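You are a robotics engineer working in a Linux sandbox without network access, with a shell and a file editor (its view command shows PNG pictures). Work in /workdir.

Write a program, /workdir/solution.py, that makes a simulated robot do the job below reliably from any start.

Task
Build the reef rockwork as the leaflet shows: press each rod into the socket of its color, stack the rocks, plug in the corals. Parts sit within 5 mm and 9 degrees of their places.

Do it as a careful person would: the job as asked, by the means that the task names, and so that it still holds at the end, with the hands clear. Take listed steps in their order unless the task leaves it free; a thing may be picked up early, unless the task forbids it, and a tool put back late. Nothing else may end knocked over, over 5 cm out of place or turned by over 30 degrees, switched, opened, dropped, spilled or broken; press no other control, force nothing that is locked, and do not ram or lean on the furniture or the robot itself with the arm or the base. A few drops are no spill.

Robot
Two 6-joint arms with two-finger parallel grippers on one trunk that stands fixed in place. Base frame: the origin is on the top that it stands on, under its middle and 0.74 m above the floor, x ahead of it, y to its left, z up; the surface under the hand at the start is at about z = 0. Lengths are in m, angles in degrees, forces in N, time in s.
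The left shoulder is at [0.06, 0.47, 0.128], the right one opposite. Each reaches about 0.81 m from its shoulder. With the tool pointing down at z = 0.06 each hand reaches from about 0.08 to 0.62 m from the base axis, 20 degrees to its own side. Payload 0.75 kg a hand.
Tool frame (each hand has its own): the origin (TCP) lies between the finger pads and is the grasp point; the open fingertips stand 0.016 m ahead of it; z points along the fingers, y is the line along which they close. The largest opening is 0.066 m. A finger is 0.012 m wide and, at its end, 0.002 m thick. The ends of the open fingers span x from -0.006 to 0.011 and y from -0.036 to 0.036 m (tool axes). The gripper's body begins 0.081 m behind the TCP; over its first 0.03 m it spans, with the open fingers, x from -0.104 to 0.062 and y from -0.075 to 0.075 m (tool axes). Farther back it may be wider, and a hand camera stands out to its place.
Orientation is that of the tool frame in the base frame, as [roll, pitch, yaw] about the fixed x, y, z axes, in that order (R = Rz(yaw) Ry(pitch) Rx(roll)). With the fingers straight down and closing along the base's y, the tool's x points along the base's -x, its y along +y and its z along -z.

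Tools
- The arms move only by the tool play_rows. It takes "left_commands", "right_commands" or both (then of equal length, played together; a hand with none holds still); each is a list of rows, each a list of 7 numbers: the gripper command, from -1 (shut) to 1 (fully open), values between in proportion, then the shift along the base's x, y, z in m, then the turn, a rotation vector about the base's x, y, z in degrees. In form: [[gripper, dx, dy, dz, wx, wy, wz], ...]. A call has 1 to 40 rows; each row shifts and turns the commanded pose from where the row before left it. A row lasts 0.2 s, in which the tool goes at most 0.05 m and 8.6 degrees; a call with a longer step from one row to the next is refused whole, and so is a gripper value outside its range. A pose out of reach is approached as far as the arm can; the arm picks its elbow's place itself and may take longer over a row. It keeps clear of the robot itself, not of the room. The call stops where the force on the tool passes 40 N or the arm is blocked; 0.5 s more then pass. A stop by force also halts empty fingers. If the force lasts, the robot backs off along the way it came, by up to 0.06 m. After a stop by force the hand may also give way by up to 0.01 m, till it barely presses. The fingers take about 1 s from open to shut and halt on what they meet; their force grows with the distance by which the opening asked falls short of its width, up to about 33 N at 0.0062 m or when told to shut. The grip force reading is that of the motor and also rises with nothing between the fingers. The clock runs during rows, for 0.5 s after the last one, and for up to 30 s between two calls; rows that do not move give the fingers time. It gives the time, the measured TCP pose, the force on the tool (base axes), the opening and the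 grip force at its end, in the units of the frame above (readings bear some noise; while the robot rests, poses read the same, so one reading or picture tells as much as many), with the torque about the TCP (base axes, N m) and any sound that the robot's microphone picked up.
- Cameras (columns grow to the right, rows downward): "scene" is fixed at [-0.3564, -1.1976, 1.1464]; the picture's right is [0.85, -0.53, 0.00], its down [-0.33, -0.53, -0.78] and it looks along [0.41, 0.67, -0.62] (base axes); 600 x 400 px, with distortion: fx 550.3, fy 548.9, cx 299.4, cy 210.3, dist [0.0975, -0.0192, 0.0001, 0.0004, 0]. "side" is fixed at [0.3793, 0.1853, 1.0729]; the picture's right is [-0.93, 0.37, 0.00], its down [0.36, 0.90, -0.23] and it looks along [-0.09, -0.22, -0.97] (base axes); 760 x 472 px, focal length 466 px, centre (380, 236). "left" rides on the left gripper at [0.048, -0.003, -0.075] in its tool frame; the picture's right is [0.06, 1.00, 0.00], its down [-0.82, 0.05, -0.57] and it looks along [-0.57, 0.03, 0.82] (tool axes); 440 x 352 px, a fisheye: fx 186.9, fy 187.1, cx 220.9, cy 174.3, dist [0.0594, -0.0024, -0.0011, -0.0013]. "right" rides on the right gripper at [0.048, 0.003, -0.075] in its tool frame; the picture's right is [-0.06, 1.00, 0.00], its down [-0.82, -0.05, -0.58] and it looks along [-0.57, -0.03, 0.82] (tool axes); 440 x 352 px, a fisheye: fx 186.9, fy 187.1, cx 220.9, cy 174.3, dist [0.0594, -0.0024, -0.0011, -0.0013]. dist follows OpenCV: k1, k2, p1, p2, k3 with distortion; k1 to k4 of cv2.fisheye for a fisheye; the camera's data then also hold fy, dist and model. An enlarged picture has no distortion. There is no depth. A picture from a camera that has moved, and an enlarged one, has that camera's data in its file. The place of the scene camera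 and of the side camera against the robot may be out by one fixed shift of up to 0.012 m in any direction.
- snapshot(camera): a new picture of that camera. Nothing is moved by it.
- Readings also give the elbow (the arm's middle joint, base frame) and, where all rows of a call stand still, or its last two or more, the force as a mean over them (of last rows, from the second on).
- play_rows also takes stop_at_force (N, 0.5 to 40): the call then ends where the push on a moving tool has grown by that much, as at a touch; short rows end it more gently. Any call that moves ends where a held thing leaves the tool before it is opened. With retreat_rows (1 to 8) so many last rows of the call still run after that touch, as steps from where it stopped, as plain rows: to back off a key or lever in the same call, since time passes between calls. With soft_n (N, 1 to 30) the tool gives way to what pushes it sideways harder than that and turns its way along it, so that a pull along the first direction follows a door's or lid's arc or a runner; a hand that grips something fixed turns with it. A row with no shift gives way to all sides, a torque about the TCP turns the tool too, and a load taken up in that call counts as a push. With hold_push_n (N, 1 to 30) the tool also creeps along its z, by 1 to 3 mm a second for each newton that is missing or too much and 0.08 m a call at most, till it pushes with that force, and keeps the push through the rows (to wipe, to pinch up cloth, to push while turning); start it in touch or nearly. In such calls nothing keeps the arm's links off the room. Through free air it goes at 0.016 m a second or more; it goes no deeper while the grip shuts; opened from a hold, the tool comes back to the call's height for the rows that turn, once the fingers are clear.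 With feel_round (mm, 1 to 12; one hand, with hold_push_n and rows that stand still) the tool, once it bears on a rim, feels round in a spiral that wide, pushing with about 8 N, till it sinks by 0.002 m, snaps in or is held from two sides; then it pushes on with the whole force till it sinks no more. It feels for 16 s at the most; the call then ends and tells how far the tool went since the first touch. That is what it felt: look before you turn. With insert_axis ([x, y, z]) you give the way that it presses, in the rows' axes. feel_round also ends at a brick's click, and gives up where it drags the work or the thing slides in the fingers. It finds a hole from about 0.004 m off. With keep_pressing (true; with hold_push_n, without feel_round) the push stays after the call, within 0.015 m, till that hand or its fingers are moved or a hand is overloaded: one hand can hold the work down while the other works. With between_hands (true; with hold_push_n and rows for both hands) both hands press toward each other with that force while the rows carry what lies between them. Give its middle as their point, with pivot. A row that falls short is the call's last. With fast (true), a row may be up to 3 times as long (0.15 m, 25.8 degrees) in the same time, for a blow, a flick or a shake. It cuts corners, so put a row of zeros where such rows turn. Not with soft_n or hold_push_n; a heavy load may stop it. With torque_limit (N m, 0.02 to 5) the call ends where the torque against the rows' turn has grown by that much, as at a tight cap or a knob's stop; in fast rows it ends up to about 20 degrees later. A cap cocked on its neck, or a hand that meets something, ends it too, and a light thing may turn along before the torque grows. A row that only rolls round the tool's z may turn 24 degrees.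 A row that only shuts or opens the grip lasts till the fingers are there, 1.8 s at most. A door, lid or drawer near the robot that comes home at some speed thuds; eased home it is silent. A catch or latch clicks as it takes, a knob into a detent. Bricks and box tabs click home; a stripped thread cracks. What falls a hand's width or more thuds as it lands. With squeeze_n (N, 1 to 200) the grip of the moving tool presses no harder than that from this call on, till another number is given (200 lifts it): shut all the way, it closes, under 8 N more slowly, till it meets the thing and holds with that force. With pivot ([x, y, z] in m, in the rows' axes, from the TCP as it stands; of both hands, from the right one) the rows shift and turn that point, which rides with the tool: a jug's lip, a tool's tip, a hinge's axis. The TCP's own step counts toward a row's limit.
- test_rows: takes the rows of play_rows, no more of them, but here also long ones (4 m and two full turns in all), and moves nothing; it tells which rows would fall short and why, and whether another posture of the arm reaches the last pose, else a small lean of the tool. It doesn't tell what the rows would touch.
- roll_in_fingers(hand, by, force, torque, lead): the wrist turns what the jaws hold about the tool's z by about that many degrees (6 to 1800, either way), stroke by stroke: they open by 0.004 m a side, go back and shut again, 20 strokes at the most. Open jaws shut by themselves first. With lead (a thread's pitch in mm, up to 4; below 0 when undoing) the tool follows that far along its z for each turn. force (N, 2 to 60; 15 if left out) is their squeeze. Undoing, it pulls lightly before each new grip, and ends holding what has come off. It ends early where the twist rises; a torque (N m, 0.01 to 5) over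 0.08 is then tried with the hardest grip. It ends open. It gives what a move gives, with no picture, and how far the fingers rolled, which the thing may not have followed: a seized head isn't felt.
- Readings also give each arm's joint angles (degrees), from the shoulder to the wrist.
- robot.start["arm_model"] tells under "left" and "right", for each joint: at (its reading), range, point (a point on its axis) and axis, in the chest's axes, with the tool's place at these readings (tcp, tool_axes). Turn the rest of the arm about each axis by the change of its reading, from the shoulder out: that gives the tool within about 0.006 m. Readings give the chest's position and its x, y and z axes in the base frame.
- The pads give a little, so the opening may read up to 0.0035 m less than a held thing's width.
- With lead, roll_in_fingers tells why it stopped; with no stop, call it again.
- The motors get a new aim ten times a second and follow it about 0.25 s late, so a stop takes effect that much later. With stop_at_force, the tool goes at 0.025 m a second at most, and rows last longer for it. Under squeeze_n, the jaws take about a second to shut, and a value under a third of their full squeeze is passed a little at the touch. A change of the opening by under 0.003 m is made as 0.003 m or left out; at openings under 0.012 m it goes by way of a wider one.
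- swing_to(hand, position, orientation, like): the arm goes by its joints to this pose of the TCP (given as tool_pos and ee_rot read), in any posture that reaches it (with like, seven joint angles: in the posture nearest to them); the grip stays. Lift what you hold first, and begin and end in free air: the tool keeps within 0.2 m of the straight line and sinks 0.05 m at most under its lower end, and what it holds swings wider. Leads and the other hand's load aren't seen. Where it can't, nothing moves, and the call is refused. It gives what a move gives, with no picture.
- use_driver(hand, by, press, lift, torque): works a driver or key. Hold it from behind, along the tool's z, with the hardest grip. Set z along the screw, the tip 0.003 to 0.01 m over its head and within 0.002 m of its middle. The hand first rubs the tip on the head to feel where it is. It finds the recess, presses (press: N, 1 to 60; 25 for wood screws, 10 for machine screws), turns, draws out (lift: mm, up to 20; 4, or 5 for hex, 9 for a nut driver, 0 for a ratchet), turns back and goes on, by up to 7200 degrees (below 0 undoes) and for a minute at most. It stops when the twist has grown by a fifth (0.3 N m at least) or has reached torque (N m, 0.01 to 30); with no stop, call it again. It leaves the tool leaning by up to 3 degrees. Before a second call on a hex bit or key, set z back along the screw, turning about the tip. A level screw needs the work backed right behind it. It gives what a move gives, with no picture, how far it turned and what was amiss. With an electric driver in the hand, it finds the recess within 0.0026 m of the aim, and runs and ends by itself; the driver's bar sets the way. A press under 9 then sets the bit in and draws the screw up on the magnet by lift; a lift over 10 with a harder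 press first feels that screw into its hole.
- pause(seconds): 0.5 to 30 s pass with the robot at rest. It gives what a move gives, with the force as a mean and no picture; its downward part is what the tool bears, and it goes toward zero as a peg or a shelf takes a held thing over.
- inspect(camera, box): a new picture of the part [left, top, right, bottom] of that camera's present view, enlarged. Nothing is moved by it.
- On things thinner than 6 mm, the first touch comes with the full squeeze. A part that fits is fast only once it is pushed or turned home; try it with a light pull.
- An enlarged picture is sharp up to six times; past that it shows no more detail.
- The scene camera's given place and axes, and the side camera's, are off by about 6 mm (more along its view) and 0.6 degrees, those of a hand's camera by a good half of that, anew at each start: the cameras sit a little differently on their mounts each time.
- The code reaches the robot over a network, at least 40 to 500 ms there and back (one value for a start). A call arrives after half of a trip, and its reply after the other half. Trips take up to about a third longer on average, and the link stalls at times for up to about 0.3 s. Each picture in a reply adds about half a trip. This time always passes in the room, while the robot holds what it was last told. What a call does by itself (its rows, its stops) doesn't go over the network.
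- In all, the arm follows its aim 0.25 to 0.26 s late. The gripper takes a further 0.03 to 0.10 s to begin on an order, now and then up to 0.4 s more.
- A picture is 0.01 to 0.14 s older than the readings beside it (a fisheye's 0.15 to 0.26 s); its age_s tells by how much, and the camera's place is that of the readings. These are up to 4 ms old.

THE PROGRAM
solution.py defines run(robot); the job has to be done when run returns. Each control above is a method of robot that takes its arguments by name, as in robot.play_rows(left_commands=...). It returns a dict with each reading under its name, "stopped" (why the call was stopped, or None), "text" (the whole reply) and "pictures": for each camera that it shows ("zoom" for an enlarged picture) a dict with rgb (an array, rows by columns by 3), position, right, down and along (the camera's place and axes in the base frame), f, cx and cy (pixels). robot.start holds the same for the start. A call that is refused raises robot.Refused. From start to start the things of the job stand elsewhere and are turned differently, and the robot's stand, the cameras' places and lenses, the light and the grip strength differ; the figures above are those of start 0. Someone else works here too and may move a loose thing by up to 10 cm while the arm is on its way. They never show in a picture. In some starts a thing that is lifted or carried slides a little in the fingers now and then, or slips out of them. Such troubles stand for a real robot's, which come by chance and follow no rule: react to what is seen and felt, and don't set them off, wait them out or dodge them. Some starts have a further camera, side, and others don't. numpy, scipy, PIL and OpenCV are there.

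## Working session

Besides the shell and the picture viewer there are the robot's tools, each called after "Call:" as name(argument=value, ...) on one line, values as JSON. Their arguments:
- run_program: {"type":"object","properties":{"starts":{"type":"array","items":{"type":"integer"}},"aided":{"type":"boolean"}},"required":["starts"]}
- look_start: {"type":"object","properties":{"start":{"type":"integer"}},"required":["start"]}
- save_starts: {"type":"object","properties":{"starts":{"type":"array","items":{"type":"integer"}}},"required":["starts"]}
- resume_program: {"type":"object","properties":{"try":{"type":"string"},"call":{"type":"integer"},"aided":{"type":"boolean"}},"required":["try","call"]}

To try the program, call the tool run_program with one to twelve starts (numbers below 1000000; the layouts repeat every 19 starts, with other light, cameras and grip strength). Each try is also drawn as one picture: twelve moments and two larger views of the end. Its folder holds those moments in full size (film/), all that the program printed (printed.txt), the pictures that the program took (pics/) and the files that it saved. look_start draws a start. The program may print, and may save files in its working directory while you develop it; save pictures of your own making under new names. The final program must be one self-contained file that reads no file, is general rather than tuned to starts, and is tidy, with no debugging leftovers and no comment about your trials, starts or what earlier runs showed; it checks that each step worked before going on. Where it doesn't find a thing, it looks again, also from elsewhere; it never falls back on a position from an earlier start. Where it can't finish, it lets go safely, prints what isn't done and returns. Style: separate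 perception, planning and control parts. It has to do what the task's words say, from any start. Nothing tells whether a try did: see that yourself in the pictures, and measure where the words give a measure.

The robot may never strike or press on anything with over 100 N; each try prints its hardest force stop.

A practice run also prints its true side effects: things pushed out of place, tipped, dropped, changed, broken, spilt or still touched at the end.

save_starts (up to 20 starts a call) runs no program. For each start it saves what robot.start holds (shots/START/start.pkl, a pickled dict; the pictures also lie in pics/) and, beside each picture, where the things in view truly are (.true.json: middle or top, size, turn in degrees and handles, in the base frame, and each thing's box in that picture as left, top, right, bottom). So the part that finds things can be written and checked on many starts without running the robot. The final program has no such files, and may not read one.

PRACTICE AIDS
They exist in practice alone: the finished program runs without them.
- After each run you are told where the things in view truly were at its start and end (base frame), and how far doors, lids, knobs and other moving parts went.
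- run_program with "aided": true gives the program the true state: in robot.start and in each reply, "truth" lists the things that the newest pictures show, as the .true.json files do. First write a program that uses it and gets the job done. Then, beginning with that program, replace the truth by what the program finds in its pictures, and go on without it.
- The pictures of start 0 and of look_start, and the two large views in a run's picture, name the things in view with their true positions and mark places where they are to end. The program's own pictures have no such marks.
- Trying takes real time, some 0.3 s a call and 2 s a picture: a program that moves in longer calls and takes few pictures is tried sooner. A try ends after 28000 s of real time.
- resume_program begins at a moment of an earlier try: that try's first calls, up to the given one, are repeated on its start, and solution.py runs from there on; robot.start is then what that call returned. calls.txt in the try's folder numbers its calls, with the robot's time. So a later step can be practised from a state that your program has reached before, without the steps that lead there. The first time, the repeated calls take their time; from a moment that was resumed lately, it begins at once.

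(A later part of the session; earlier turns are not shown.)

```bash
cd /workdir && cat dev/src/80_job.py
```

```text
# =============================================================================
# Control: the job
# =============================================================================

ENTERED = 0.005  # a part that has gone in so far stays there
SEARCH = ((0.0, 0.0), (0.0022, 0.0), (-0.0022, 0.0), (0.0, 0.002), (0.0, -0.002))  # along and across the camera's view
ATTEMPTS = 16


class Builder:
    """Puts in the parts one after the other, and checks each with the hand cameras."""

    def __init__(self, robot):
        self.robot = robot
        self.scene = Scene()
        self.crew = Crew(robot, self.scene)
        self.planner = Planner(self.scene, self.crew.models, self.crew.accepts)
        self.carry = None  # the one under way
        self.failures = (Trouble, robot.Refused)
        self.undone = list(self.scene.parts)

    def build(self):
        self.prepare()
        for _ in range(2):
            while self.undone:
                self.install(self.undone[0])
                self.undone.pop(0)
            self.review()
            if not self.undone:
                break

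    def prepare(self):
        for attempt in range(5):
            try:
                return self.crew.prepare(vary=min(attempt, 1))
            except self.failures as trouble:
                print(f"Looking round: {trouble}")
                self.recover(let_go=False)
        raise Trouble("the arms could not be calibrated")

    def install(self, part):
        for attempt in range(1, ATTEMPTS + 1):
            try:
                if self.advance(part):
                    return
            except self.failures as trouble:
                print(f"{part.name}: {trouble}")
                part.placed = False
                if self.carry is not None:
                    self.planner.shun(self.carry)
                self.recover(let_go=attempt % 3 == 0)
        raise Trouble(f"the {part.name} could not be put in")

    def advance(self, part):
        """Does the next thing that a part needs; tells whether it now sits in its place."""
        for arm in self.crew.arms.values():
            if arm.load is part:
                return self.deliver(arm)
        self.carry = None
        side = None if part.placed else self.inspect(part)
        if part.placed and isinstance(part, Rock) and self.scene.seated(part):
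            return True
        carry = self.planner.press(part) if part.placed and isinstance(part, Rod) else self.planner.carry(part, side)
        if carry is None:
            return self.rake(part)
        arm, self.carry = self.crew.take_turn(carry.side), carry
        if part.placed:
            return self.press(arm, part, carry) if isinstance(part, Rod) else self.reseat(arm, part, carry)
        self.pick(arm, part, carry)
        if carry.final:
            return self.deliver(arm)
        if carry.relay is None:
            self.set_down(arm, carry.target)
        else:
            self.hand_over(arm, carry)
        return False

    def inspect(self, part):
        """Takes a close look at a part and at what is near it; tells which arm did."""
        if part.frame is None:
            self.crew.find_missing(self.crew.survey(1.0, WIDE_SURVEY), WIDE_AREA)
        if part.frame is None:
            raise Trouble("not found")
        for _ in range(2):
            expected, (side, fit) = part.middle, self.look_closely(part)
            if norm(part.middle - expected) < 0.02:
                break
        if isinstance(part, Rock) and not part.placed and fit.agreement < 0.8:
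            side, _ = self.look_closely(part, margin=25)  # enlarged views tell better which way round it lies
        return side

    def look_closely(self, part, margin=None):
        carry = self.planner.carry(part)
        if carry is None:
            arm, near = self.crew.take_turn("left" if part.frame[1, 3] > 0 else "right"), None
        else:
            arm = self.crew.take_turn(carry.side)
            near = arm.model.solve(shifted(carry.source @ carry.grasp, 0.08 * UP))
        arm.set_fingers(FULL_GAP)
        views = self.crew.look_round(arm, outline_points(part), [part], near, LOOSE_TOP + 0.01, margin)
        fit = self.scene.engaged(part) and fit_placed(part, views, self.scene, part.frame) or track(part, views, self.scene)
        if fit is None:
            part.frame = None
            raise Trouble("it is not where it was")
        part.frame = fit.frame
        track_neighbours(part, views, self.scene)
        part.placed = self.scene.engaged(part)
        return arm.side, fit

    def rake(self, part):
        """Draws a part that lies too cramped to be taken toward more room, with the shut fingers on top of it."""
        stroke = self.planner.stroke(part)
        if stroke is None:
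            raise Trouble("no arm can take it")
        arm, self.carry, start = self.crew.take_turn(stroke.side), stroke, stroke.source @ stroke.grasp
        arm.set_fingers(0.0)
        self.crew.travel(arm, arm.model.solve(shifted(start, 0.04 * UP)))
        arm.settle(shifted(start, 0.01 * UP), FINGER_ENDS)
        arm.bear_down(shifted(start, -0.006 * UP), FINGER_ENDS, TOUCH)
        touching = arm.tool
        for share in np.linspace(0.2, 1.0, 5):
            if arm.push(shifted(touching, share * (stroke.target - stroke.source)[:3, 3]), FINGER_ENDS, TOUCH[0]):
                break
        self.lift(arm, 0.04)
        part.frame = stroke.target
        return False

    def grasp(self, arm, part, carry):
        """Closes the fingers on a part, after a last look from straight above it."""
        rise = approach_height(part, carry.source, carry.grasp)
        arm.set_fingers(part.opening)
        self.crew.travel(arm, arm.model.solve(shifted(carry.source @ carry.grasp, rise * UP)))
        view = self.crew.look(arm, apply(carry.source, part.cloud), 15)
        fit = fit_close(part, view, self.scene, carry.source)
        if refuted(fit, 0.6):
            raise Trouble("it has moved")
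        part.frame = nearest(part.equivalents(fit.frame), carry.source)
        tool = part.frame @ carry.grasp
        arm.settle(shifted(tool, rise * UP), PAD, within=0.0012)
        miss = arm.descend(tool, PAD)
        if miss[2] > 0.004 or norm(miss[:2]) > 0.007:
            raise Trouble("the fingers met something")
        arm.set_fingers(0.0)
        if not part.grip[0] < arm.gap < part.grip[1]:
            raise Trouble("the fingers missed it")
        arm.held = arm.grasped = inverse(arm.tool) @ part.frame
        arm.held[1, 3] -= span_between_fingers(apply(arm.held, part.surface)).mean() if isinstance(part, Rock) else arm.held[1, 3]
        arm.load, arm.source, arm.target = part, carry.source, carry.target
        part.frame, part.placed = None, False
        return rise

    def pick(self, arm, part, carry):
        rise = self.grasp(arm, part, carry)
        self.lift(arm, max(rise, 0.045))
        self.measure_load(arm)

    def lift(self, arm, height, way=UP):
        """Goes straight up, as far as the arm can."""
        for share in (1.0, 0.75, 0.5, 0.25):
            target = shifted(arm.aimed, share * height * way)
            if arm.model.slack(arm.model.solve(target)) > -rad(2.5):
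                return arm.line(target, step=0.012, free=False)

    def measure_load(self, arm):
        """Looks where the part sits in the fingers."""
        view = self.crew.look_at_load(arm)
        if arm.gap < arm.load.grip[0]:
            raise Trouble("it slipped out of the fingers")
        fit, slid = fit_held(arm.load, view, arm.grasped)
        arm.held = inverse(view.tool) @ fit.frame
        arm.grasped = arm.held if slid else arm.grasped

    def deliver(self, arm):
        """Brings the held part to its place and lets go; tells whether it sits there."""
        part = arm.load
        for _ in range(2):
            self.sight_supports(arm, self.hover_pose(arm))
            self.crew.travel(arm, arm.model.solve(self.hover_pose(arm)))
            if not plate_has_moved(self.crew.look(arm), self.scene):
                break
        for offset in SEARCH:
            self.measure_load(arm)
            view = heading_of(apply(arm.tool, PAD) - arm.model.camera(arm.motors)[:3, 3])
            goal = shifted(self.seat_pose(arm), about(2, view) @ (*offset, 0.0))
            arm.settle(shifted(goal @ inverse(arm.held), (part.depth + 0.004) * UP), arm.held[:3, 3])
            home = self.insert(arm, goal)
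            height = 0.0 if arm.snapped else max(arm.load_frame[2, 3] - goal[2, 3], 0.0)
            if height < part.depth - ENTERED or not self.draw_out(arm, max(part.depth + 0.005 - height, 0.009)):
                self.release(arm, shifted(goal, height * UP), placed=True)
                return self.check(arm, part) and home
        raise Trouble("it does not go in")

    def seat_pose(self, arm):
        """The held part's goal, turned as planned if the part's turn is free."""
        goal = nearest(arm.load.equivalents(self.scene.goal(arm.load)), arm.target)
        if arm.model.slack(arm.model.solve(goal @ inverse(arm.held))) < -rad(1.5):
            goals, merit = self.planner.at_seat(arm.side, arm.load, inverse(arm.held)[None])
            if not np.isfinite(merit[0]):
                self.put_aside(arm)
                raise Trouble("its place is out of reach with this grip")
            goal = arm.target = goals[0]
        return goal

    def hover_pose(self, arm):
        return shifted(self.seat_pose(arm) @ inverse(arm.held), (arm.load.depth + CLEAR_ABOVE) * UP)

    def sight_supports(self, arm, hover):
        """Measures what the held part is to go into or onto; follows the plate if that has been moved."""
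        scene, part, near = self.scene, arm.load, arm.model.solve(hover)
        for attempt in range(3):
            points = np.vstack([entry + lathe((0.013, 0.0), (0.005, -0.012), count=4) for entry in scene.entries(part)])
            self.crew.take_turn(arm.side)
            views = self.crew.look_round(arm, points, part.supports, near, above=scene.top() + 0.012, margin=16)
            if fit_supports(part, views, scene):
                return
            track(scene.plate, self.crew.survey(vary=min(attempt, 1)), scene)
        raise Trouble("its place was not found")

    def insert(self, arm, goal):
        """Lowers the held part toward its goal; tells whether it was pressed home."""
        part, tool, foot = arm.load, goal @ inverse(arm.held), arm.held[:3, 3]
        home = arm.bear_down(tool, foot, part.forces, part.depth - part.lead_in, part.stride)
        if isinstance(part, Coral) and arm.swerved(tool, foot):
            # It has keeled over in the fingers, with its stem in the hole's mouth; going back stands it up again.
            arm.line(shifted(tool, (part.depth - 0.003) * UP), step=0.004, free=False)
            home = False
        if not home or arm.gap < part.grip[0]:
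            self.measure_load(arm)
        return home

    def draw_out(self, arm, rise):
        """Lifts a part that has not gone in, and tells whether it came free; one that sticks is put back."""
        part, stalled = arm.load, arm.aimed
        self.lift(arm, rise)
        rock = part.supports[0]
        stuck = isinstance(part, Coral) and has_risen(rock, self.crew.look(arm, outline_points(rock)), self.scene, rise)
        if stuck:
            arm.line(stalled, step=0.005, free=False)
        return not stuck

    def set_down(self, arm, frame):
        """Puts the held part on the table."""
        self.crew.travel(arm, arm.model.solve(shifted(frame @ inverse(arm.held), 0.05 * UP)))
        self.measure_load(arm)
        arm.line(shifted(frame @ inverse(arm.held), 0.012 * UP), step=0.012)
        self.lower_and_release(arm, frame)

    def hand_over(self, giver, carry):
        """Holds the part out for the other arm, which takes it and puts it on the table."""
        part, taker = giver.load, self.crew.other(giver)
        self.crew.travel(giver, giver.model.solve(carry.target @ inverse(giver.held)))
        self.measure_load(giver)
        self.grasp(taker, part, replace(carry.relay, source=giver.load_frame))
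        giver.load = None
        giver.set_fingers(FULL_GAP)
        self.lift(giver, BACK_OUT, -giver.aimed[:3, 2])
        self.lift(taker, 0.06)
        self.measure_load(taker)
        if not self.crew.visit(giver, polar_posture(giver.model, *REST)):
            self.crew.rest(taker)
            self.crew.rest(giver)
        self.put_aside(taker)

    def lower_and_release(self, arm, frame):
        arm.bear_down(shifted(frame @ inverse(arm.held), -0.004 * UP), arm.held[:3, 3], TOUCH)
        self.release(arm, arm.load_frame, placed=False)

    def put_aside(self, arm):
        """Puts the held part on the table nearby, if need be as it lay before, or else on whatever is under it."""
        part = arm.load
        for postures in (part.steady_postures(), part.turned(arm.source[:3, :3])):
            stop = self.planner.nearest_stop(arm.side, part, inverse(arm.held), arm.tool[:3, 3], postures)
            if stop is not None:
                return self.set_down(arm, stop)
        self.lower_and_release(arm, shifted(arm.load_frame, -apply(arm.load_frame, arm.load.cloud)[:, 2].min() * UP))

    def release(self, arm, frame, placed):
        part, arm.load = arm.load, None
        part.frame, part.placed = frame, placed
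        arm.set_fingers(part.opening)
        self.lift(arm, approach_height(part, frame, inverse(arm.held)) + 0.01)

    def check(self, arm, part):
        """Looks whether a part that has just been put in sits in its place."""
        scene = self.scene
        views = self.crew.look_round(arm, outline_points(part), [part], margin=25, slope=45)
        part.placed = False
        fit = fit_placed(part, views, scene, part.frame)
        part.frame = part.frame if fit is None else fit.frame
        if (fit is None or not scene.seated(part)) and refuted(fit_plate(part.middle, views, scene), 0.25):
            part.frame = None
            track(scene.plate, self.crew.survey(), scene)
            raise Trouble("the plate has been moved")
        if fit is None:
            raise Trouble("it is not where it was put")
        part.placed = scene.engaged(part)
        if scene.seated(part) and isinstance(part, Rod):
            part.frame = scene.goal(part)
        return scene.seated(part)

    def reseat(self, arm, part, carry):
        """Takes a part that is in or on its supports again, and brings it home."""
        self.grasp(arm, part, carry)
        goal = self.seat_pose(arm)
        if isinstance(part, Rock):
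            height = arm.load_frame[2, 3] - goal[2, 3]
            arm.line(shifted(goal @ inverse(arm.held), (height + 0.004) * UP), free=False)
        home = self.insert(arm, goal)
        self.release(arm, shifted(goal, max(arm.load_frame[2, 3] - goal[2, 3], 0.0) * UP), placed=True)
        return self.check(arm, part) and home

    def press(self, arm, rod, carry):
        """Presses a rod home by its top, with the shut fingers."""
        top, tool = apply(inverse(carry.grasp), UP * rod.height), carry.source @ carry.grasp
        arm.set_fingers(0.0)
        self.crew.travel(arm, arm.model.solve(shifted(tool, 0.025 * UP)))
        arm.settle(shifted(tool, 0.005 * UP), top, within=0.0008, tries=5)
        home = arm.bear_down(shifted(tool, (rod.seat[2, 3] - rod.frame[2, 3]) * UP), top, rod.forces)
        self.lift(arm, 0.04)
        arm.set_fingers(rod.opening)
        rod.frame = self.scene.goal(rod)
        return self.check(arm, rod) and home

    def review(self):
        """Looks at the corals once more: they are only in their places if all that is under them is."""
        scene = self.scene
        corals = [part for part in scene.parts if isinstance(part, Coral)]
        arm = min(self.crew.arms.values(), key=lambda each: norm(each.tool[:3, 3] - scene.plate.middle))
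        points = np.vstack([outline_points(coral) for coral in corals])
        views = self.crew.look_round(arm, points, corals, above=scene.top() + 0.02, margin=12)
        for coral in corals:
            fit = fit_built(coral, views, scene, coral.frame, 0.001)
            if fit.seen > 0.5 and not convincing(fit):
                coral.placed = False
                self.undone.append(coral)

    def recover(self, let_go):
        """Brings the hands clear of the work, with nothing in them if `let_go` says so."""
        for arm in self.crew.arms.values():
            try:
                arm.wait()
                if arm.load is not None and arm.gap < arm.load.grip[0]:
                    arm.load = None
                if arm.load is None and arm.opening == 0.0:
                    arm.set_fingers(min(max(arm.gap + 0.02, 0.036), FULL_GAP))
                arm.aimed = arm.tool
                if arm.tool[2, 3] < 0.2:
                    self.lift(arm, 0.05)
                if arm.load is not None and let_go:
                    self.put_aside(arm)
            except self.failures as trouble:
                print(f"{arm.side} arm: {trouble}")

    def withdraw(self):
        for arm in sorted(self.crew.arms.values(), key=lambda each: each.tool[2, 3]):
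            try:
                self.crew.rest(arm)
            except self.failures as trouble:
                print(f"{arm.side} arm: {trouble}")


def run(robot):
    builder = Builder(robot)
    try:
        builder.build()
    except builder.failures as trouble:
        print(f"Stopped: {trouble}")
        builder.recover(let_go=True)
    builder.withdraw()
    names = ", ".join(part.name for part in builder.undone)
    print(f"Not done: {names}." if names else "The rockwork is built.")
```

```bash
cd /workdir && cat dev/src/70_arm.py dev/src/75_crew.py
```

```text
# =============================================================================
# Control: one arm
# =============================================================================

STIFFNESS = np.array([240.0, 240.0, 215.0, 65.0, 65.0, 65.0])  # of the joints, in N m per radian
TOUCH = (5.0, 5.0)
SWERVE = 0.008  # a pressing hand that gets so far off its line is no longer backed by what it presses
OUT_OF_REACH = "out of reach"
PICTURE_AGE = 0.4  # a picture lags the readings by less than this


class Trouble(Exception):
    """A step did not go as planned."""


class NoWay(Trouble):
    """An arm cannot get to a posture."""


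class Arm:
    """Moves one arm in the calibrated frame and makes up for its joints' friction."""

    def __init__(self, robot, side):
        self.robot, self.side = robot, side
        self.model = ArmModel(robot.start, side)
        self.opening = FULL_GAP
        self.load = None  # the part in the fingers
        self.grasped = self.held = None  # its pose in the tool frame: as it was taken, and as last seen
        self.source = self.target = None  # the frames between which it is being carried
        self.snapped = False  # whether a snap has been heard since the fingers last moved
        self.command = tool_of(robot.start, side)
        self.sag = np.zeros(6)  # command minus reading, without the friction's share
        self._read(robot.start)
        self.sense = np.zeros(6)  # the way each joint last turned, and where it then was
        self.mark = self.motors
        self.aimed = self.tool

    def _read(self, reply):
        self.reply = reply
        self.motors = self.model.given.solve(tool_of(reply, self.side))
        self.gap = reply[self.side + "_finger_gap"]
        self.pressing = reply[self.side + "_ft_force"][2]
        self.snapped |= "snap" in str(reply.get("heard"))

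    @property
    def joints(self):
        return self.motors + self.model.offsets

    @property
    def tool(self):
        return self.model.forward(self.joints)

    @property
    def load_frame(self):
        return self.tool @ self.held

    @property
    def friction(self):
        """By how much each joint trails its command."""
        stretch = norm(self.model.links(self.motors)[1][:2] - self.model.shoulder[:2])
        return rad([0.27, 0.2 + 0.7 * stretch, 0.41, 0.12, 0.1, 0.22])

    def _rows(self, commands, opening):
        """The rows that lead through commanded poses."""
        grip = float(np.clip(2 * opening / FULL_GAP - 1, -1.0, 1.0))
        steps = [difference(before, after) for before, after in zip([self.command, *commands], commands)]
        return {self.side + "_commands": [[grip, *step[:3].tolist(), *np.degrees(step[3:]).tolist()] for step in steps]}

    def _play(self, commands, still):
        """Sends commanded poses; tells why the robot stopped, if it did."""
        commands = list(commands) + [commands[-1]] * still
        for first in range(0, len(commands), 40):
            batch = commands[first:first + 40]
            self._read(self.robot.play_rows(**self._rows(batch, self.opening)))
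            self.command = batch[-1]
            if self.reply["stopped"]:
                self.command = tool_of(self.reply, self.side)
                return self.reply["stopped"]
            if OUT_OF_REACH in self.reply["text"]:
                self.command = self.model.given.forward(self.motors + self.sag + self.sense * self.friction)
                return OUT_OF_REACH
        return None

    def _aim(self, aims, step):
        """Commands joint vectors, with as many rows between them as keep the steps short."""
        given = self.model.given
        rows = [given.solve(self.command)]
        for aim in np.clip(aims, given.stops[0] + rad(0.7), given.stops[1] - rad(0.7)):
            for count in itertools.count(1):
                piece = np.linspace(rows[-1], aim, count + 1)
                tools = given.forward(piece)
                steps = np.array([difference(a, b) for a, b in zip(tools, tools[1:])])
                if norm(steps[:, :3]).max() <= step and norm(steps[:, 3:]).max() <= rad(7.5):
                    break
            rows += list(piece[1:])
        return self._play(given.forward(np.array(rows[1:])), 1)

    def accepts(self, q, opening):
        """Whether the robot would take the arm straight down to a posture, and a little farther toward its base."""
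        given, inward = self.model.given, -np.array([np.cos(q[0]), np.sin(q[0]), 0.0])
        tools = shifted(np.tile(self.model.forward(q), (9, 1, 1)), 0.002 * inward + np.outer(np.linspace(0.06, -0.004, 9), UP))
        descent = self.model.solve(tools) - self.model.offsets + self.sag
        way = np.linspace(given.solve(self.command), descent[0], 16)[1:-1]
        return "would fall short" not in self.robot.test_rows(**self._rows(given.forward(np.vstack([way, descent])), opening))["text"]

    def follow(self, route, step=0.03, free=True):
        """Passes through joint waypoints; `free` says that nothing is touched on the way."""
        friction, before, aims = self.friction, self.motors, []
        for waypoint in np.asarray(route) - self.model.offsets:
            moves = np.abs(waypoint - self.mark) > rad(0.15)
            self.sense = np.where(moves, np.sign(waypoint - self.mark), self.sense)
            self.mark = np.where(moves, waypoint, self.mark)
            aims.append(waypoint + self.sag + self.sense * friction)
        stopped = self._aim(aims, step)
        self.aimed = self.model.forward(route[-1])
        if free and stopped == OUT_OF_REACH and norm(self.tool[:3, 3] - self.aimed[:3, 3]) > 0.015:
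            raise NoWay(f"the {self.side} arm fell short")
        if free and stopped and stopped != OUT_OF_REACH:
            raise Trouble(stopped.split(";")[0])
        if free and not stopped:
            self.sag += np.where(np.abs(self.motors - before) > rad(3), 0.8, 0.4) * (waypoint - self.motors)
        return stopped

    def line(self, target, step=0.02, free=True):
        """Moves the tool straight to a pose."""
        whole = difference(self.aimed, target)
        count = int(max(norm(whole[:3]) / step, norm(whole[3:]) / rad(6))) + 1
        route = self.model.solve(np.array([nudged(self.aimed, whole * k / count) for k in range(1, count + 1)]))
        if np.abs(np.diff(np.vstack([self.joints, route]), axis=0)).max() > rad(45):
            raise Trouble(f"the {self.side} arm cannot go straight there")
        return self.follow(route, step + 0.012, free)

    def settle(self, target, point=np.zeros(3), within=0.001, tries=3):
        """Brings a point of the tool frame exactly over its place, ready to go straight down.

        The joints stick and slip, so each correction backs them off and brings them in again,
        the way they will turn on the way down.
        """
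        goal = self.model.solve(target) - self.model.offsets
        down = np.linalg.solve(self.model.jacobian(goal), np.r_[-0.01 * UP, 0, 0, 0])
        self.line(target)
        for attempt in range(tries):
            miss = apply(self.tool, point) - apply(target, point)
            sense = np.where(np.abs(down) > rad(0.15), np.sign(down), self.sense)
            if norm(miss * (1, 1, 0.5)) < within and np.all(sense == self.sense):
                break
            self.sense, self.mark = sense, goal
            aim, back = goal + self.sag + sense * self.friction, sense * (2 * self.friction + rad(0.5)) + 0.5 * down
            if self._aim([aim - share * back for share in (1.0, 1.0, 0.67, 0.33, 0.0)], 0.04):
                break
            self.sag += max(0.35, 0.7 - 0.1 * attempt) * (goal - self.motors)

    def descend(self, target, point):
        """Comes straight down until a point of the tool is at its place; tells by how much it misses that."""
        lead = 0.001
        for _ in range(4):
            stopped = self.line(shifted(target, lead * UP), step=0.01, free=False)
            miss = apply(self.tool, point) - apply(target, point)
            if stopped or abs(miss[2]) < 0.0012:
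                break
            lead = max(lead - np.clip(miss[2], -0.003, 0.003), -0.005)
            if miss[2] < 0:
                self.line(shifted(target, (lead + 0.006) * UP), step=0.01, free=False)
        return apply(self.tool, point) - apply(target, point)

    def push(self, target, point, force):
        """Aims at a pose and adds what bends the soft joints into a downward force at a point of the tool."""
        q = self.model.solve(target)
        wrench = np.r_[-force * UP, np.cross(target[:3, :3] @ point, -force * UP)]
        self.aimed, self.mark = target, q - self.model.offsets
        self.sense = np.clip((self.mark - self.motors) / rad(0.15), -1.0, 1.0)
        bend = self.model.jacobian(q).T @ wrench / STIFFNESS
        return self._aim([self.mark + self.sag + self.sense * self.friction + bend], 0.008)

    def swerved(self, target, point):
        return norm((apply(self.tool, point) - apply(target, point))[:2]) > SWERVE

    def bear_down(self, target, point, forces, firm=np.inf, stride=0.0):
        """Lowers a point of the tool to its place at the target, or a little past it, pressing harder where it sticks.

        Under the height `firm` it uses up to the second of the two forces, not the first, and long strides.
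        Tells whether something snapped, or took the whole force near the target.
        """
        def height():
            return apply(self.tool, point)[2] - apply(target, point)[2]

        force, home, past = 0.0, False, 0.004
        while height() > -past and not self.snapped and not self.swerved(target, point):
            before = height()
            lead = max(min(0.003, before + past + 0.001), min(before, stride) if before < firm and not force else 0.0)
            stopped = self.push(shifted(target, (before - lead) * UP), point, force)
            limit, stuck = forces[int(height() < firm)], before - height() < 0.0008
            if stopped or stuck and (self.pressing >= limit or force > limit + 8):
                home = height() < 0.003
                break
            if before - height() > 0.003:
                force = max(force - 5.0, 0.0)
            elif stuck:
                force += np.clip(limit + 1 - self.pressing, 2.0, 5.0)
        self.push(self.tool, point, 0.0)
        return home or self.snapped

    def set_fingers(self, opening):
        """Opens or shuts the fingers and waits for them."""
        travel, self.opening, self.snapped = abs(opening - self.gap), opening, False
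        if travel > 0.002:
            self._play([self.command], 1 + int(travel / 0.015))

    def wait(self):
        self._play([self.command], 4)

    def picture(self, points=None, margin=10.0):
        """The hand camera's whole picture, or an enlarged one of the region that holds the points."""
        time.sleep(PICTURE_AGE)
        if points is None:
            return self.robot.snapshot(camera=self.side)["pictures"][self.side]
        lens = self.model.lens
        pixels = np.clip(lens.project(apply(inverse(self.model.camera(self.motors)), points)), 0, lens.size)
        half = np.clip(np.ptp(pixels, axis=0).max() / 2 + margin, 30, 150)
        middle = np.clip((pixels.min(axis=0) + pixels.max(axis=0)) / 2, half, lens.size - half)
        box = [int(value) for value in np.r_[middle - half, middle + half]]
        return self.robot.inspect(camera=self.side, box=box)["pictures"]["zoom"]
# =============================================================================
# Control: both arms in the scene, and their looks
# =============================================================================

UNSURVEYED = [Block(pose((0.3, 0.0, 0.0)), (1.0, 1.0, 0.115)), Block(pose((0.75, 0.0, 0.0)), (0.3, 1.0, 0.24))]


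class Crew:
    """Moves the arms through free space, one at a time, and takes pictures with them."""

    def __init__(self, robot, scene):
        self.scene = scene
        self.arms = {side: Arm(robot, side) for side in ("left", "right")}
        self.models = [arm.model for arm in self.arms.values()]
        self.unknown = UNSURVEYED
        self.generator = np.random.default_rng(0)

    def other(self, arm):
        return next(each for each in self.arms.values() if each is not arm)

    def accepts(self, side, q, opening):
        return self.arms[side].accepts(q, opening)

    def robot_blocks(self, arm):
        other = self.other(arm)
        return trunk_blocks(self.models) + arm_blocks(other.model, other.joints, None if other.load is None else other.gap)

    def space(self, arm, touched=()):
        load = None if arm.load is None else np.c_[apply(arm.held, arm.load.spheres[:, :3]), arm.load.spheres[:, 3]]
        other = self.other(arm)
        offered = [] if other.load is None else other.load.blocks(other.load_frame)
        return Space(arm.model, self.robot_blocks(arm) + offered + self.unknown + self.scene.blocks(touched),
                     max(arm.gap, arm.opening), load, [block for thing in touched for block in thing.blocks()])

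    def travel(self, arm, goal):
        route = self.space(arm).path(arm.joints, goal)
        if route is None:
            raise NoWay(f"the {arm.side} arm has no free way")
        arm.follow(route[1:], step=0.04)

    def visit(self, arm, posture):
        """Goes to a posture that can be done without; tells whether the arm got there."""
        try:
            self.travel(arm, posture)
        except NoWay:
            return False
        return True

    def rest(self, arm):
        posture = polar_posture(arm.model, *REST)
        if np.abs(arm.joints - posture).max() > rad(8):
            self.travel(arm, posture)

    def take_turn(self, side):
        """Gives the table to one arm."""
        self.rest(self.other(self.arms[side]))
        return self.arms[side]

    def look(self, arm, points=None, margin=10.0):
        load = None if arm.load is None else apply(arm.held, arm.load.cloud)
        return View(arm.picture(points, margin), arm.model, arm.gap, self.robot_blocks(arm), load)

    def look_at_load(self, arm):
        return View(arm.picture(apply(arm.load_frame, arm.load.cloud), 25), arm.model, arm.gap)

    def look_round(self, arm, points, subject, near=None, above=0.0, margin=None, slope=55):
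        """Views of points on the subject's things from different sides; enlarged ones if a margin is given."""
        load = None if arm.load is None else apply(arm.held, arm.load.cloud)
        postures = viewpoints(self.space(arm), points, self.scene.blocks(subject) + self.robot_blocks(arm),
                              arm.model.clear_pixels(arm.model.lens, arm.gap, load),
                              arm.joints if near is None else near, self.generator, above, rad(slope))
        views = [self.look(arm) if margin is None else self.look(arm, points, margin)
                 for posture in postures if self.visit(arm, posture)]
        if not views:
            raise Trouble(f"the {arm.side} arm cannot get a view of the {subject[0].name}")
        return views

    def survey(self, vary=0.0, stands=SURVEY):
        """Views of the whole table from high above; `vary` takes them from other places."""
        views = []
        for side in self.arms:
            arm = self.take_turn(side)
            for stand in stands:
                posture = polar_posture(arm.model, *(stand + vary * self.generator.uniform(-1, 1, 4) * (15, 0.04, 0, 8)))
                if arm.model.slack(posture) > 0 and self.visit(arm, posture):
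                    views.append(self.look(arm))
        return views

    def view_rings(self, arm, plate, postures):
        """Enlarged views of the plate's rings, and where this arm last saw the plate."""
        views = []
        for posture in postures:
            if not self.visit(arm, posture):
                continue
            views.append(self.look(arm, apply(plate, SOCKETS), 28))
            rings = find_rings(self.look(arm)) if find_rings(views[-1]) is None else None
            if rings is not None:
                plate = plate_through(rings)
                views[-1] = self.look(arm, rings, 20)
        return views, plate

    def prepare(self, vary):
        """Calibrates both arms against the plate and finds where everything is."""
        for arm in self.arms.values():
            arm.set_fingers(FULL_GAP)
            self.rest(arm)
        views = self.survey(vary)
        if not self.calibrate(views):
            raise Trouble("the plate's rings were not seen well enough")
        for attempt in range(3):
            self.find_missing(views)
            if attempt == 2 or len(self.scene.known()) == len(self.scene.things):
                break
            views = views + self.survey(vary=1.0)
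        self.unknown = UNSURVEYED[1:] if self.scene.leaflet.frame is None else []

    def calibrate(self, survey):
        """Looks at the plate's rings from many postures; tells whether that has calibrated the arms."""
        for model in self.models:
            model.cast = colour_cast([view for view in survey if view.model is model])
        seen = [(view.model, rings) for view in survey for rings in [find_rings(view)] if rings is not None]
        if not seen:
            return False
        views = []
        for side in self.arms:
            arm = self.take_turn(side)
            plate = plate_through(np.median([rings for model, rings in seen if model is arm.model] or [seen[-1][1]], axis=0))
            found, plate = self.view_rings(arm, plate, calibration_postures(self.space(arm), plate, 10, self.generator))
            views += found
        for view in views:
            rings = find_rings(view) if view.model is not arm.model else None
            if rings is not None:
                again = self.view_rings(self.take_turn(view.model.side), plate_through(rings), [view.motors + view.model.offsets])[0]
                self.scene.plate.frame = calibrate_on_views(self.models, views + again, survey, plate)
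                break
        for arm in self.arms.values():
            if self.scene.plate.frame is None:
                arm.model.errors = np.zeros_like(arm.model.errors)
            arm.aimed = arm.tool
        return self.scene.plate.frame is not None

    def find_missing(self, views, area=TABLE_AREA):
        for thing in self.scene.things:
            if thing.frame is None and all(thing is not arm.load for arm in self.arms.values()):
                fit = locate(thing, views, self.scene, area)
                in_place = self.scene.ready(thing) and fit_placed(thing, views, self.scene, self.scene.goal(thing))
                if in_place and (fit is None or in_place.agreement > fit.agreement - 0.1):
                    fit = in_place
                if fit is not None and fit.agreement > 0.3:
                    thing.frame = fit.frame
```

```bash
cd /workdir && cat dev/src/60_grasps.py
```

```text
# =============================================================================
# Planning: grasps, and who carries a part where
# =============================================================================

PAD = np.array([0.002, 0.0, 0.008])  # the point between the fingers that bears on a part
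FINGER_ENDS = np.array([0.004, 0.0, 0.016])
BACK_OUT = 0.05  # how far a hand draws back from a rock that it has handed over
CLEAR_ABOVE = 0.014  # how far a part or the fingers are kept over what they are about to meet


def pad_grasp(point, heading, pitch, roll=0.0):
    rotation = hand_rotation(heading, rad(pitch), rad(roll))
    return pose(np.asarray(point) - rotation @ PAD, rotation)


def overhang(pitch):
    """How far the fingers' ends reach below the pad's point."""
    return 0.008 * np.cos(rad(pitch)) + (0.0075 if pitch > 0 else -0.005) * np.sin(rad(pitch))


def span_between_fingers(points, margin=0.0):
    """The range along the closing line of those points in the tool frame that the fingers would meet."""
    x, y, back = points[..., 0], points[..., 1], 0.016 - points[..., 2]
    met = y[(back > -margin) & (x > -0.001 - 0.35 * back - margin) & (x < 0.009 + 0.2 * back + margin)]
    return np.array([met.min(), met.max()])


def taper(rock, grasp):
    """How steeply a rock widens next to the fingers; where it does, they squeeze it out."""
    points = apply(inverse(grasp), rock.surface)
    return (np.ptp(span_between_fingers(points, 0.005)) - np.ptp(span_between_fingers(points))) / 0.01


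def sidestepped(rock, grasp, sides, up=UP):
    """Grasps like this one in which the finger on a side comes down close to the rock, if it holds; and their costs."""
    descent = np.vstack([rock.cloud - height * up for height in np.arange(0.0, 0.04, 0.005)])
    span = span_between_fingers(apply(inverse(grasp), descent), 0.002)
    spare, slope = (FULL_GAP - np.ptp(span)) / 2 - 0.003, taper(rock, grasp)
    return [(grasp @ pose((0.0, span.mean() - side * np.clip(spare, 0.0, 0.008), 0.0)), 10 * slope + abs(side))
            for side in sides if spare > -0.0005 and slope < 0.35]


def beside_plate(rock, grasp, up=UP):
    """Grasps like this one, and their costs, also for a rock that lies close to the plate's edge."""
    ends = apply(grasp, [(-0.003, 0.0, 0.016), (0.009, 0.0, 0.016)]) @ up
    lack = max(PLATE_SIZE[2] + 0.003 + (rock.cloud @ up).min() - ends.min(), 0.0)
    return [(variant, cost + 200 * rise) for rise in {0.0, lack}
            for variant, cost in sidestepped(rock, shifted(grasp, rise * up), (-1, 0, 1), up)]


def tight_grasps(rock):
    """Grasps near one end of a rock, which keep the hand away from one of its sides, and their costs."""
    found = []
    for end, side, way, share, twist, pitch, roll in itertools.product(
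            (-1, 1), (-1, 1), (-1, 1), (0.08, 0.18, 0.28), (0, 15), (15, 30, 45, 58), (0, 7, 14, 21)):
        grasp = pad_grasp((end * share * rock.size[0], 0.0, 0.55 * rock.height),
                          np.pi * (end == way) - end * side * rad(twist), way * pitch, -end * way * side * roll)
        found += [(variant, cost + 5 * share + pitch / 60 + twist / 20 + roll / 14)
                  for variant, cost in sidestepped(rock, grasp, [side * np.sign(grasp[1, 1])])]
    return found


@lru_cache
def grasps_of(part, cramped):
    """Tool poses in the part's frame, and their costs; `cramped` adds those for a rock in a tight place."""
    pitches = (-55, -47, -40, -33, -20, 0, 10, 20, 30, 38, 45, 52, 60, 68)
    if isinstance(part, Rod):
        # The shallow grasps take a lying rod without the fingers meeting the table.
        found = [(pad_grasp((0, 0, part.height - 0.022), 0.0, pitch), abs(pitch - 18) / 40) for pitch in pitches]
        found += [(pad_grasp((way * (0.004 - overhang(pitch - 90 * way)), 0, part.height - 0.026), 0.0, pitch),
                   2 + abs(pitch - 18) / 40) for way in (-1, 1) for pitch in pitches if way * pitch > 30]
    elif isinstance(part, Coral):
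        found = [(pad_grasp((0, 0, DISC_BOTTOM + 0.0032 + overhang(pitch)), 0.0, pitch), abs(pitch - 24) / 40)
                 for pitch in pitches]
        # These take a coral that lies or stands on its crown, to lay it down where there is room to take it anew.
        found += [(pad_grasp((0, 0, DISC_TOP - 0.003), 0.0, way * pitch), 4.0) for way in (-1, 1) for pitch in (85, 100, 115, 128, 140, 150)]
    else:
        found = [(pad_grasp((0, 0, part.height / 2), heading, pitch, roll), abs(pitch - 5) / 40 + abs(roll) / 8)
                 for heading in (0.0, np.pi) for pitch in (-25, -12, 0, 10, 20, 30, 40) for roll in (-8, 0, 8)]
        if cramped:
            found += [(variant, cost + more) for grasp, cost in found for variant, more in beside_plate(part, grasp)]
            found += tight_grasps(part)
    return np.array([grasp for grasp, _ in found]), np.array([cost for _, cost in found])


def shared_grasps(rock, rotations, ways):
    """Grasps in a rock's frame that leave room for the other hand's fingers: toward one end, or aslant.

    Each way gives a share of the usual offset toward that end, and a twist in degrees.
    """
    offset = max(0.011, 0.13 * rock.size[0])
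    return np.array([pose((end * share * offset, 0.0, 0.52 * rock.height) - rotation @ PAD, rotation)
                     for share, twist in ways for end in (-1, 1) for rotation in about(2, end * rad(twist)) @ rotations])


def fallen_grasps(rock):
    """Grasps from above a rock that lies on its side or upside down, and their costs."""
    on_side = abs(rock.frame[2, 1]) > abs(rock.frame[2, 2])
    across, ways = heading_of(rock.frame[:3, 1 + on_side]), [(1.35, 0)] if on_side else [(1.0, 0), (0.0, 28)]
    hands = [hand_rotation(across + side * np.pi / 2, rad(pitch)) for side in (-1, 1) for pitch in range(-45, 61, 15)]
    found = [variant for grasp in shared_grasps(rock, rock.frame[:3, :3].T @ hands, ways)
             for variant in beside_plate(rock, grasp, rock.frame[2, :3])]
    return np.array([grasp for grasp, _ in found]).reshape(-1, 4, 4), np.array([cost for _, cost in found])


def raking_grasps(part):
    """Tool poses in a part's frame that set the ends of the shut fingers on top of it, and their costs."""
    points = apply(part.frame, part.surface if isinstance(part, Rock) else part.cloud)
    top = np.r_[part.middle[:2], points[:, 2].max()]
    leans, ways, spins = rad(np.array(list(itertools.product((0, 14, 24, 34, 46), range(0, 360, 20), range(0, 360, 30))))).T
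    rotations = about(2, ways) @ about(1, leans) @ hand_rotation(spins)
    return inverse(part.frame) @ pose(top - rotations @ FINGER_ENDS, rotations), 2 * leans


def approach_height(part, frame, grasp):
    """How far over a grasp the hand has to be for its fingers to clear the part."""
    return max(apply(frame, part.cloud)[:, 2].max() - apply(frame @ grasp, PAD)[2] + 0.01 + CLEAR_ABOVE, 0.04)


@dataclass
class Carry:
    """One arm takes a part from one frame to another: its seat, a stop on the table, or a place in the air."""
    side: str
    grasp: np.ndarray
    source: np.ndarray
    target: np.ndarray
    final: bool
    relay: object = None  # the carry with which the other arm takes it out of the air


class Planner:
    """Plans with the scene as it is known, and with the idle arm at rest."""

    def __init__(self, scene, models, accepts):
        """accepts(side, joints, opening) tells whether the robot would go to a posture."""
        self.scene, self.models, self.accepts = scene, {model.side: model for model in models}, accepts
        self.shunned = {side: [] for side in self.models}  # postures that have failed, and how much that counts
        self.refused = {side: [] for side in self.models}  # the arm's clearances from itself that were too small

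    def other(self, side):
        return next(model for model in self.models.values() if model.side != side)

    def standing(self, without=()):
        return self.scene.blocks(without) + trunk_blocks(self.models.values())

    def space(self, side, part, touched=(), other_arm=None, gap=None):
        other_arm = other_arm or arm_blocks(self.other(side), polar_posture(self.other(side), *REST))
        return Space(self.models[side], self.standing([part, *touched]) + other_arm, part.opening if gap is None else gap,
                     None, [block for thing in touched for block in thing.blocks()])

    def rate_grasps(self, space, frames, grasps, rise):
        """For each grasp, the best of the part's frames and its merit.

        The hand must be able to go straight up from there by `rise`; where it cannot, the merit is -inf.
        """
        tools = (frames[None] @ grasps[:, None]).reshape(-1, 4, 4)
        postures = np.array([space.model.solve(shifted(tools, height * UP)) for height in np.linspace(0.0, rise, 4)])
        slack = np.minimum(space.model.slack(postures).min(axis=0), rad(20))
        clear = np.where((slack > 0) & (np.ptp(postures, axis=0).max(axis=-1) < rad(60)), 0.015, -1.0)
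        own = np.full(len(tools), 0.004)
        for q in postures:
            live = clear > 0.001
            if live.any():
                clear[live] = np.minimum(clear[live], space.clearance(q[live]))
                own[live] = np.minimum(own[live], space.own_clearance(q[live]))
        merit = 2 * np.sqrt(np.abs(clear) / 0.015) + slack / rad(20) + own / 0.008 - np.abs(postures[0]) @ (0, 0, 0, 0.3, 0, 0.1)
        merit -= 2.0 * (own[:, None] < np.add(self.refused[space.model.side], 0.002)).sum(axis=1)
        for q, weight in self.shunned[space.model.side]:
            merit[np.abs(postures[0] - q).max(axis=1) < rad(4)] -= weight
        merit = np.where((clear > 0.001) & (own > -0.022), merit, -np.inf).reshape(len(grasps), -1)
        return frames[merit.argmax(axis=1)], merit.max(axis=1)

    def at_source(self, side, part, grasps, frames=None):
        frames = part.equivalents(part.frame) if frames is None else frames
        rise = max(approach_height(part, part.frame, grasps[0]), 0.05)
        touched = [part, *part.supports] if part.placed and isinstance(part, Coral) else [part]
        frames, merits = self.rate_grasps(self.space(side, part, touched), frames, grasps, rise)
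        above_ground = apply(frames @ grasps, FINGER_ENDS)[:, 2] > apply(part.frame, part.cloud)[:, 2].min()
        return frames, np.where(above_ground, merits, -np.inf)

    def at_seat(self, side, part, grasps):
        space = self.space(side, part, part.supports if isinstance(part, Coral) else ())
        return self.rate_grasps(space, part.equivalents(self.scene.goal(part)), grasps, max(part.depth + CLEAR_ABOVE, 0.045))

    def stops(self, part, postures, near):
        """Frames in which the part can be put on a free piece of table, the nearest first."""
        spots = np.stack(np.meshgrid(np.arange(0.08, 0.52, 0.025), np.arange(-0.45, 0.46, 0.025), [0.01]), -1).reshape(-1, 3)
        blocks = self.standing([part])
        room = np.min([block.distance(spots) for block in blocks], axis=0)
        postures = np.array(postures)[::len(postures) // 16 + 1]
        points = apply(postures, part.spheres[:, :3])
        for spot in spots[np.argsort(norm(spots - near) - 2 * np.minimum(room, 0.07))] * (1, 1, 0):
            gaps = np.array([block.distance(points + spot) - part.spheres[:, 3] for block in blocks])
            free = gaps.min(axis=(0, 2)) > 0.018
            if free.any():
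                yield shifted(postures[free], spot)

    def at_stop(self, side, part, frames, grasps):
        """For each of a stop's frames, and for each grasp: the equivalent frame to use and its merit."""
        space = self.space(side, part)
        return zip(*(self.rate_grasps(space, part.equivalents(frame), grasps, 0.055) for frame in frames))

    def shun(self, carry, weight=0.7):
        for frame in (carry.source, carry.target):
            self.shunned[carry.side].append((self.models[carry.side].solve(frame @ carry.grasp), weight))

    def carry(self, part, rather=None):
        """The next carry that brings a part to its seat or to where it can be taken anew, or None."""
        for attempt in range(20):
            part.cramped = attempt > 0
            fallen = isinstance(part, Rock) and tilt_of(part.frame) > rad(50)
            carry = self.righting(part) if fallen else self.best_carry(part, rather, *grasps_of(part, part.cramped))
            if carry is not None:
                space = self.space(carry.side, part)
                q = space.model.solve(carry.source @ carry.grasp)
                own = space.own_clearance(q)[0]
                if own > 0.008 or self.accepts(carry.side, q, part.opening):
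                    return carry
                self.shunned[carry.side].append((q, np.inf))
                self.refused[carry.side].append(own)
            elif attempt > 0:
                break
        self.shunned = {side: [] for side in self.models}
        return None

    def best_carry(self, part, rather, grasps, costs):
        takes = {side: self.at_source(side, part, grasps) for side in self.models}
        puts = {side: self.at_seat(side, part, grasps) for side in self.models}
        merits = {side: takes[side][1] + puts[side][1] - costs for side in self.models}
        side = max(merits, key=lambda each: merits[each].max() + (each == rather))
        best = np.argmax(merits[side])
        if np.isfinite(merits[side][best]):
            return Carry(side, grasps[best], takes[side][0][best], puts[side][0][best], True)
        giver = max(takes, key=lambda each: (takes[each][1] - costs).max())
        taker = max(puts, key=lambda each: (puts[each][1] - costs).max())
        first, second = (np.argsort(costs - rating[1])[:min(np.isfinite(rating[1]).sum(), 30)]
                         for rating in (takes[giver], puts[taker]))
        if not len(first) or not len(second):
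            return None
        middle = (self.models[giver].shoulder + self.models[taker].shoulder) / 2 * (1, 1, 0) + (0.2, 0.0, 0.0)
        options = []
        for frames in itertools.islice(self.stops(part, part.steady_postures(), middle), 150):
            targets, giving = self.at_stop(giver, part, frames, grasps[first])
            giving = np.array(giving) + (takes[giver][1] - costs)[first]
            usable = np.flatnonzero(np.isfinite(giving.max(axis=1)))
            if len(usable):
                taking = np.array(list(self.at_stop(taker, part, frames[usable], grasps[second]))[1])
                taking = (taking + (puts[taker][1] - costs)[second]).max(axis=1)
                for index, merit in zip(usable[np.isfinite(taking)], taking[np.isfinite(taking)]):
                    best = np.argmax(giving[index])
                    options.append((merit + giving[index, best], Carry(
                        giver, grasps[first[best]], takes[giver][0][first[best]], targets[index][best], False)))
            if len(options) > 12:
                break
        return max(options, key=lambda option: option[0])[1] if options else None

    def righting(self, rock):
        """A carry that takes a fallen rock and holds it out to the other arm the right way up, or None."""
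        grasps, costs = fallen_grasps(rock)
        takes = [(merit, side, grasp) for side in self.models if len(grasps)
                 for grasp, merit in zip(grasps, self.at_source(side, rock, grasps, rock.frame[None])[1] - costs)]
        takes = sorted((take for take in takes if np.isfinite(take[0])), key=lambda take: -take[0])
        for lean in rad([0, 15, 30, 45, 60, 75]):
            options = [(merit + worth, Carry(side, grasp, rock.frame, relay.source, False, relay))
                       for merit, side, grasp in takes[:40] for way in {-lean, lean}
                       for worth, relay in self.relays(side, rock, grasp, way)]
            if options:
                return max(options, key=lambda option: option[0])[1]
        for _, side, grasp in takes[:3]:  # it is first taken, as it lies, to where there is more room
            stop = self.nearest_stop(side, rock, grasp, self.models[side].shoulder * (5, 0.5, 0), rock.turned(rock.frame[:3, :3]))
            if stop is not None:
                return Carry(side, grasp, rock.frame, stop, False)
        return None

    def relays(self, side, rock, giving, lean):
        """Ways, with their merits, for the other arm to take a rock that this one holds out at a lean."""
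        giver, taker = self.models[side], self.other(side)
        span = span_between_fingers(apply(inverse(giving), rock.surface))
        giving, pitches = giving @ pose((0.0, span.mean(), 0.0)), np.tile([-25, -10, 5, 20, 35], 2)
        grasps = shared_grasps(rock, hand_rotation(np.repeat([0.0, np.pi], 5), rad(pitches)), [(0.65, 0), (1.0, 0), (0.0, 28)])
        costs = np.abs(np.resize(pitches, len(grasps)) - 5) / 40 + [10 * taper(rock, grasp) for grasp in grasps]
        usable = [np.ptp(span_between_fingers(apply(inverse(grasp), rock.cloud), 0.005)) < FULL_GAP - 0.006 for grasp in grasps]
        grasps, costs = grasps[usable], costs[usable]
        places = np.array(list(itertools.product(np.arange(0.2, 0.45, 0.06), np.arange(-0.24, 0.25, 0.08), (0.16, 0.22))))
        frames = pose(places[:, None], about(2, rad(np.arange(0, 360, 20))) @ about(1, lean)).reshape(-1, 4, 4)
        slack = np.min([giver.slack(giver.solve(frames @ giving @ pose(-back * UP))) for back in (0.0, BACK_OUT)], axis=0)
        frames, slack = frames[slack > rad(5)], slack[slack > rad(5)]
        postures = giver.solve(frames @ giving)
        slack = np.minimum(slack, taker.slack(taker.solve(shifted(frames[:, None] @ grasps, 0.03 * UP))).max(axis=1))
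        slack[self.space(side, rock).clearance(postures) < 0.03] = -1.0
        for index in np.argsort(-slack)[:min(np.sum(slack > rad(5)), 3)]:
            space = self.space(taker.side, rock, (), arm_blocks(giver, postures[index], np.ptp(span)))
            merits = self.rate_grasps(space, frames[index, None], grasps, 0.06)[1] - costs
            if np.isfinite(merits.max()):
                yield (merits.max() + min(slack[index] / rad(20), 1.0),
                       Carry(taker.side, grasps[np.argmax(merits)], frames[index], frames[index], False))

    def press(self, rod):
        """How to set the ends of the shut fingers on top of a rod, or None."""
        pitches = np.array([0, 10, 20, 30, 40])
        rotations = hand_rotation(0.0, rad(pitches))
        ends = np.array([(0.007 if pitch else 0.0025, 0.0, 0.016) for pitch in pitches])
        grasps = pose(UP * rod.height - np.einsum("nij,nj->ni", rotations, ends), rotations)
        ratings = {side: self.at_source(side, rod, grasps) for side in self.models}
        side = max(ratings, key=lambda each: (ratings[each][1] - pitches / 15).max())
        frames, merits = ratings[side]
        best = np.argmax(merits - pitches / 15)
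        return Carry(side, grasps[best], frames[best], frames[best], True) if np.isfinite(merits[best]) else None

    def ways_out(self, part):
        """Shifts along the table on which a part meets nothing, and how much room each gains it; the best first."""
        shifts = circle(1.0, count=24)[:, None] * np.arange(0.0, 0.081, 0.01)[:, None]
        blocks, middles = self.standing([part]), part.middle + shifts
        gaps = np.array([block.distance(apply(part.frame, part.cloud) + shifts[:, :, None]).min(axis=-1) for block in blocks])
        free = np.logical_and.accumulate(np.all(gaps > np.minimum(gaps[..., :1] - 0.001, 0.004), axis=0), axis=1)
        headroom = np.min([block.distance(middles + 0.1 * UP) for block in blocks], axis=0)
        reach = np.min([norm((middles - model.shoulder)[..., :2]) for model in self.models.values()], axis=0)
        room = np.minimum(gaps.min(axis=0), 0.04) + 0.5 * np.minimum(headroom, 0.12) - 0.5 * np.maximum(reach - 0.42, 0.0)
        gains = np.where(free, room - room[:, :1] - 0.1 * norm(shifts), 0.0)
        ways = [(shift[np.argmax(gain)], gain.max()) for shift, gain in zip(shifts, gains) if gain.max() > 0.003]
        return sorted(ways, key=lambda way: -way[1])

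    def stroke(self, part):
        """How to rake a loose part to where it has more room, or None."""
        if part.placed or isinstance(part, Rod) and tilt_of(part.frame) < rad(15):
            return None
        options, ways = [], self.ways_out(part)[:6]
        for side in self.models:
            space, (grasps, costs) = self.space(side, part, [part], gap=0.0), raking_grasps(part)
            merits = self.rate_grasps(space, part.frame[None], grasps, 0.04)[1] - costs
            usable = np.argsort(-merits)[:min(np.isfinite(merits).sum(), 100)]
            for shift, gain in ways if len(usable) else ():
                frames = [shifted(part.frame, share * shift) for share in (0.33, 0.67, 1.0)]
                worth = merits[usable] + np.min([self.rate_grasps(space, frame[None], grasps[usable], 0.04)[1] for frame in frames], axis=0)
                if np.isfinite(worth.max()):
                    options.append((worth.max() + 200 * gain, Carry(side, grasps[usable[np.argmax(worth)]], part.frame, frames[-1], False)))
        return max(options, key=lambda option: option[0])[1] if options else None

    def nearest_stop(self, side, part, grasp, near, postures):
        """A frame on the table for a part in one of the postures, with room for the hand that holds it."""
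        options = []
        for frames in itertools.islice(self.stops(part, postures, near), 80):
            options += [(merits[0], targets[0]) for targets, merits in zip(*self.at_stop(side, part, frames, grasp[None]))
                        if np.isfinite(merits[0])]
            if len(options) > 12:
                break
        return max(options, key=lambda option: option[0])[1] if options else None
```

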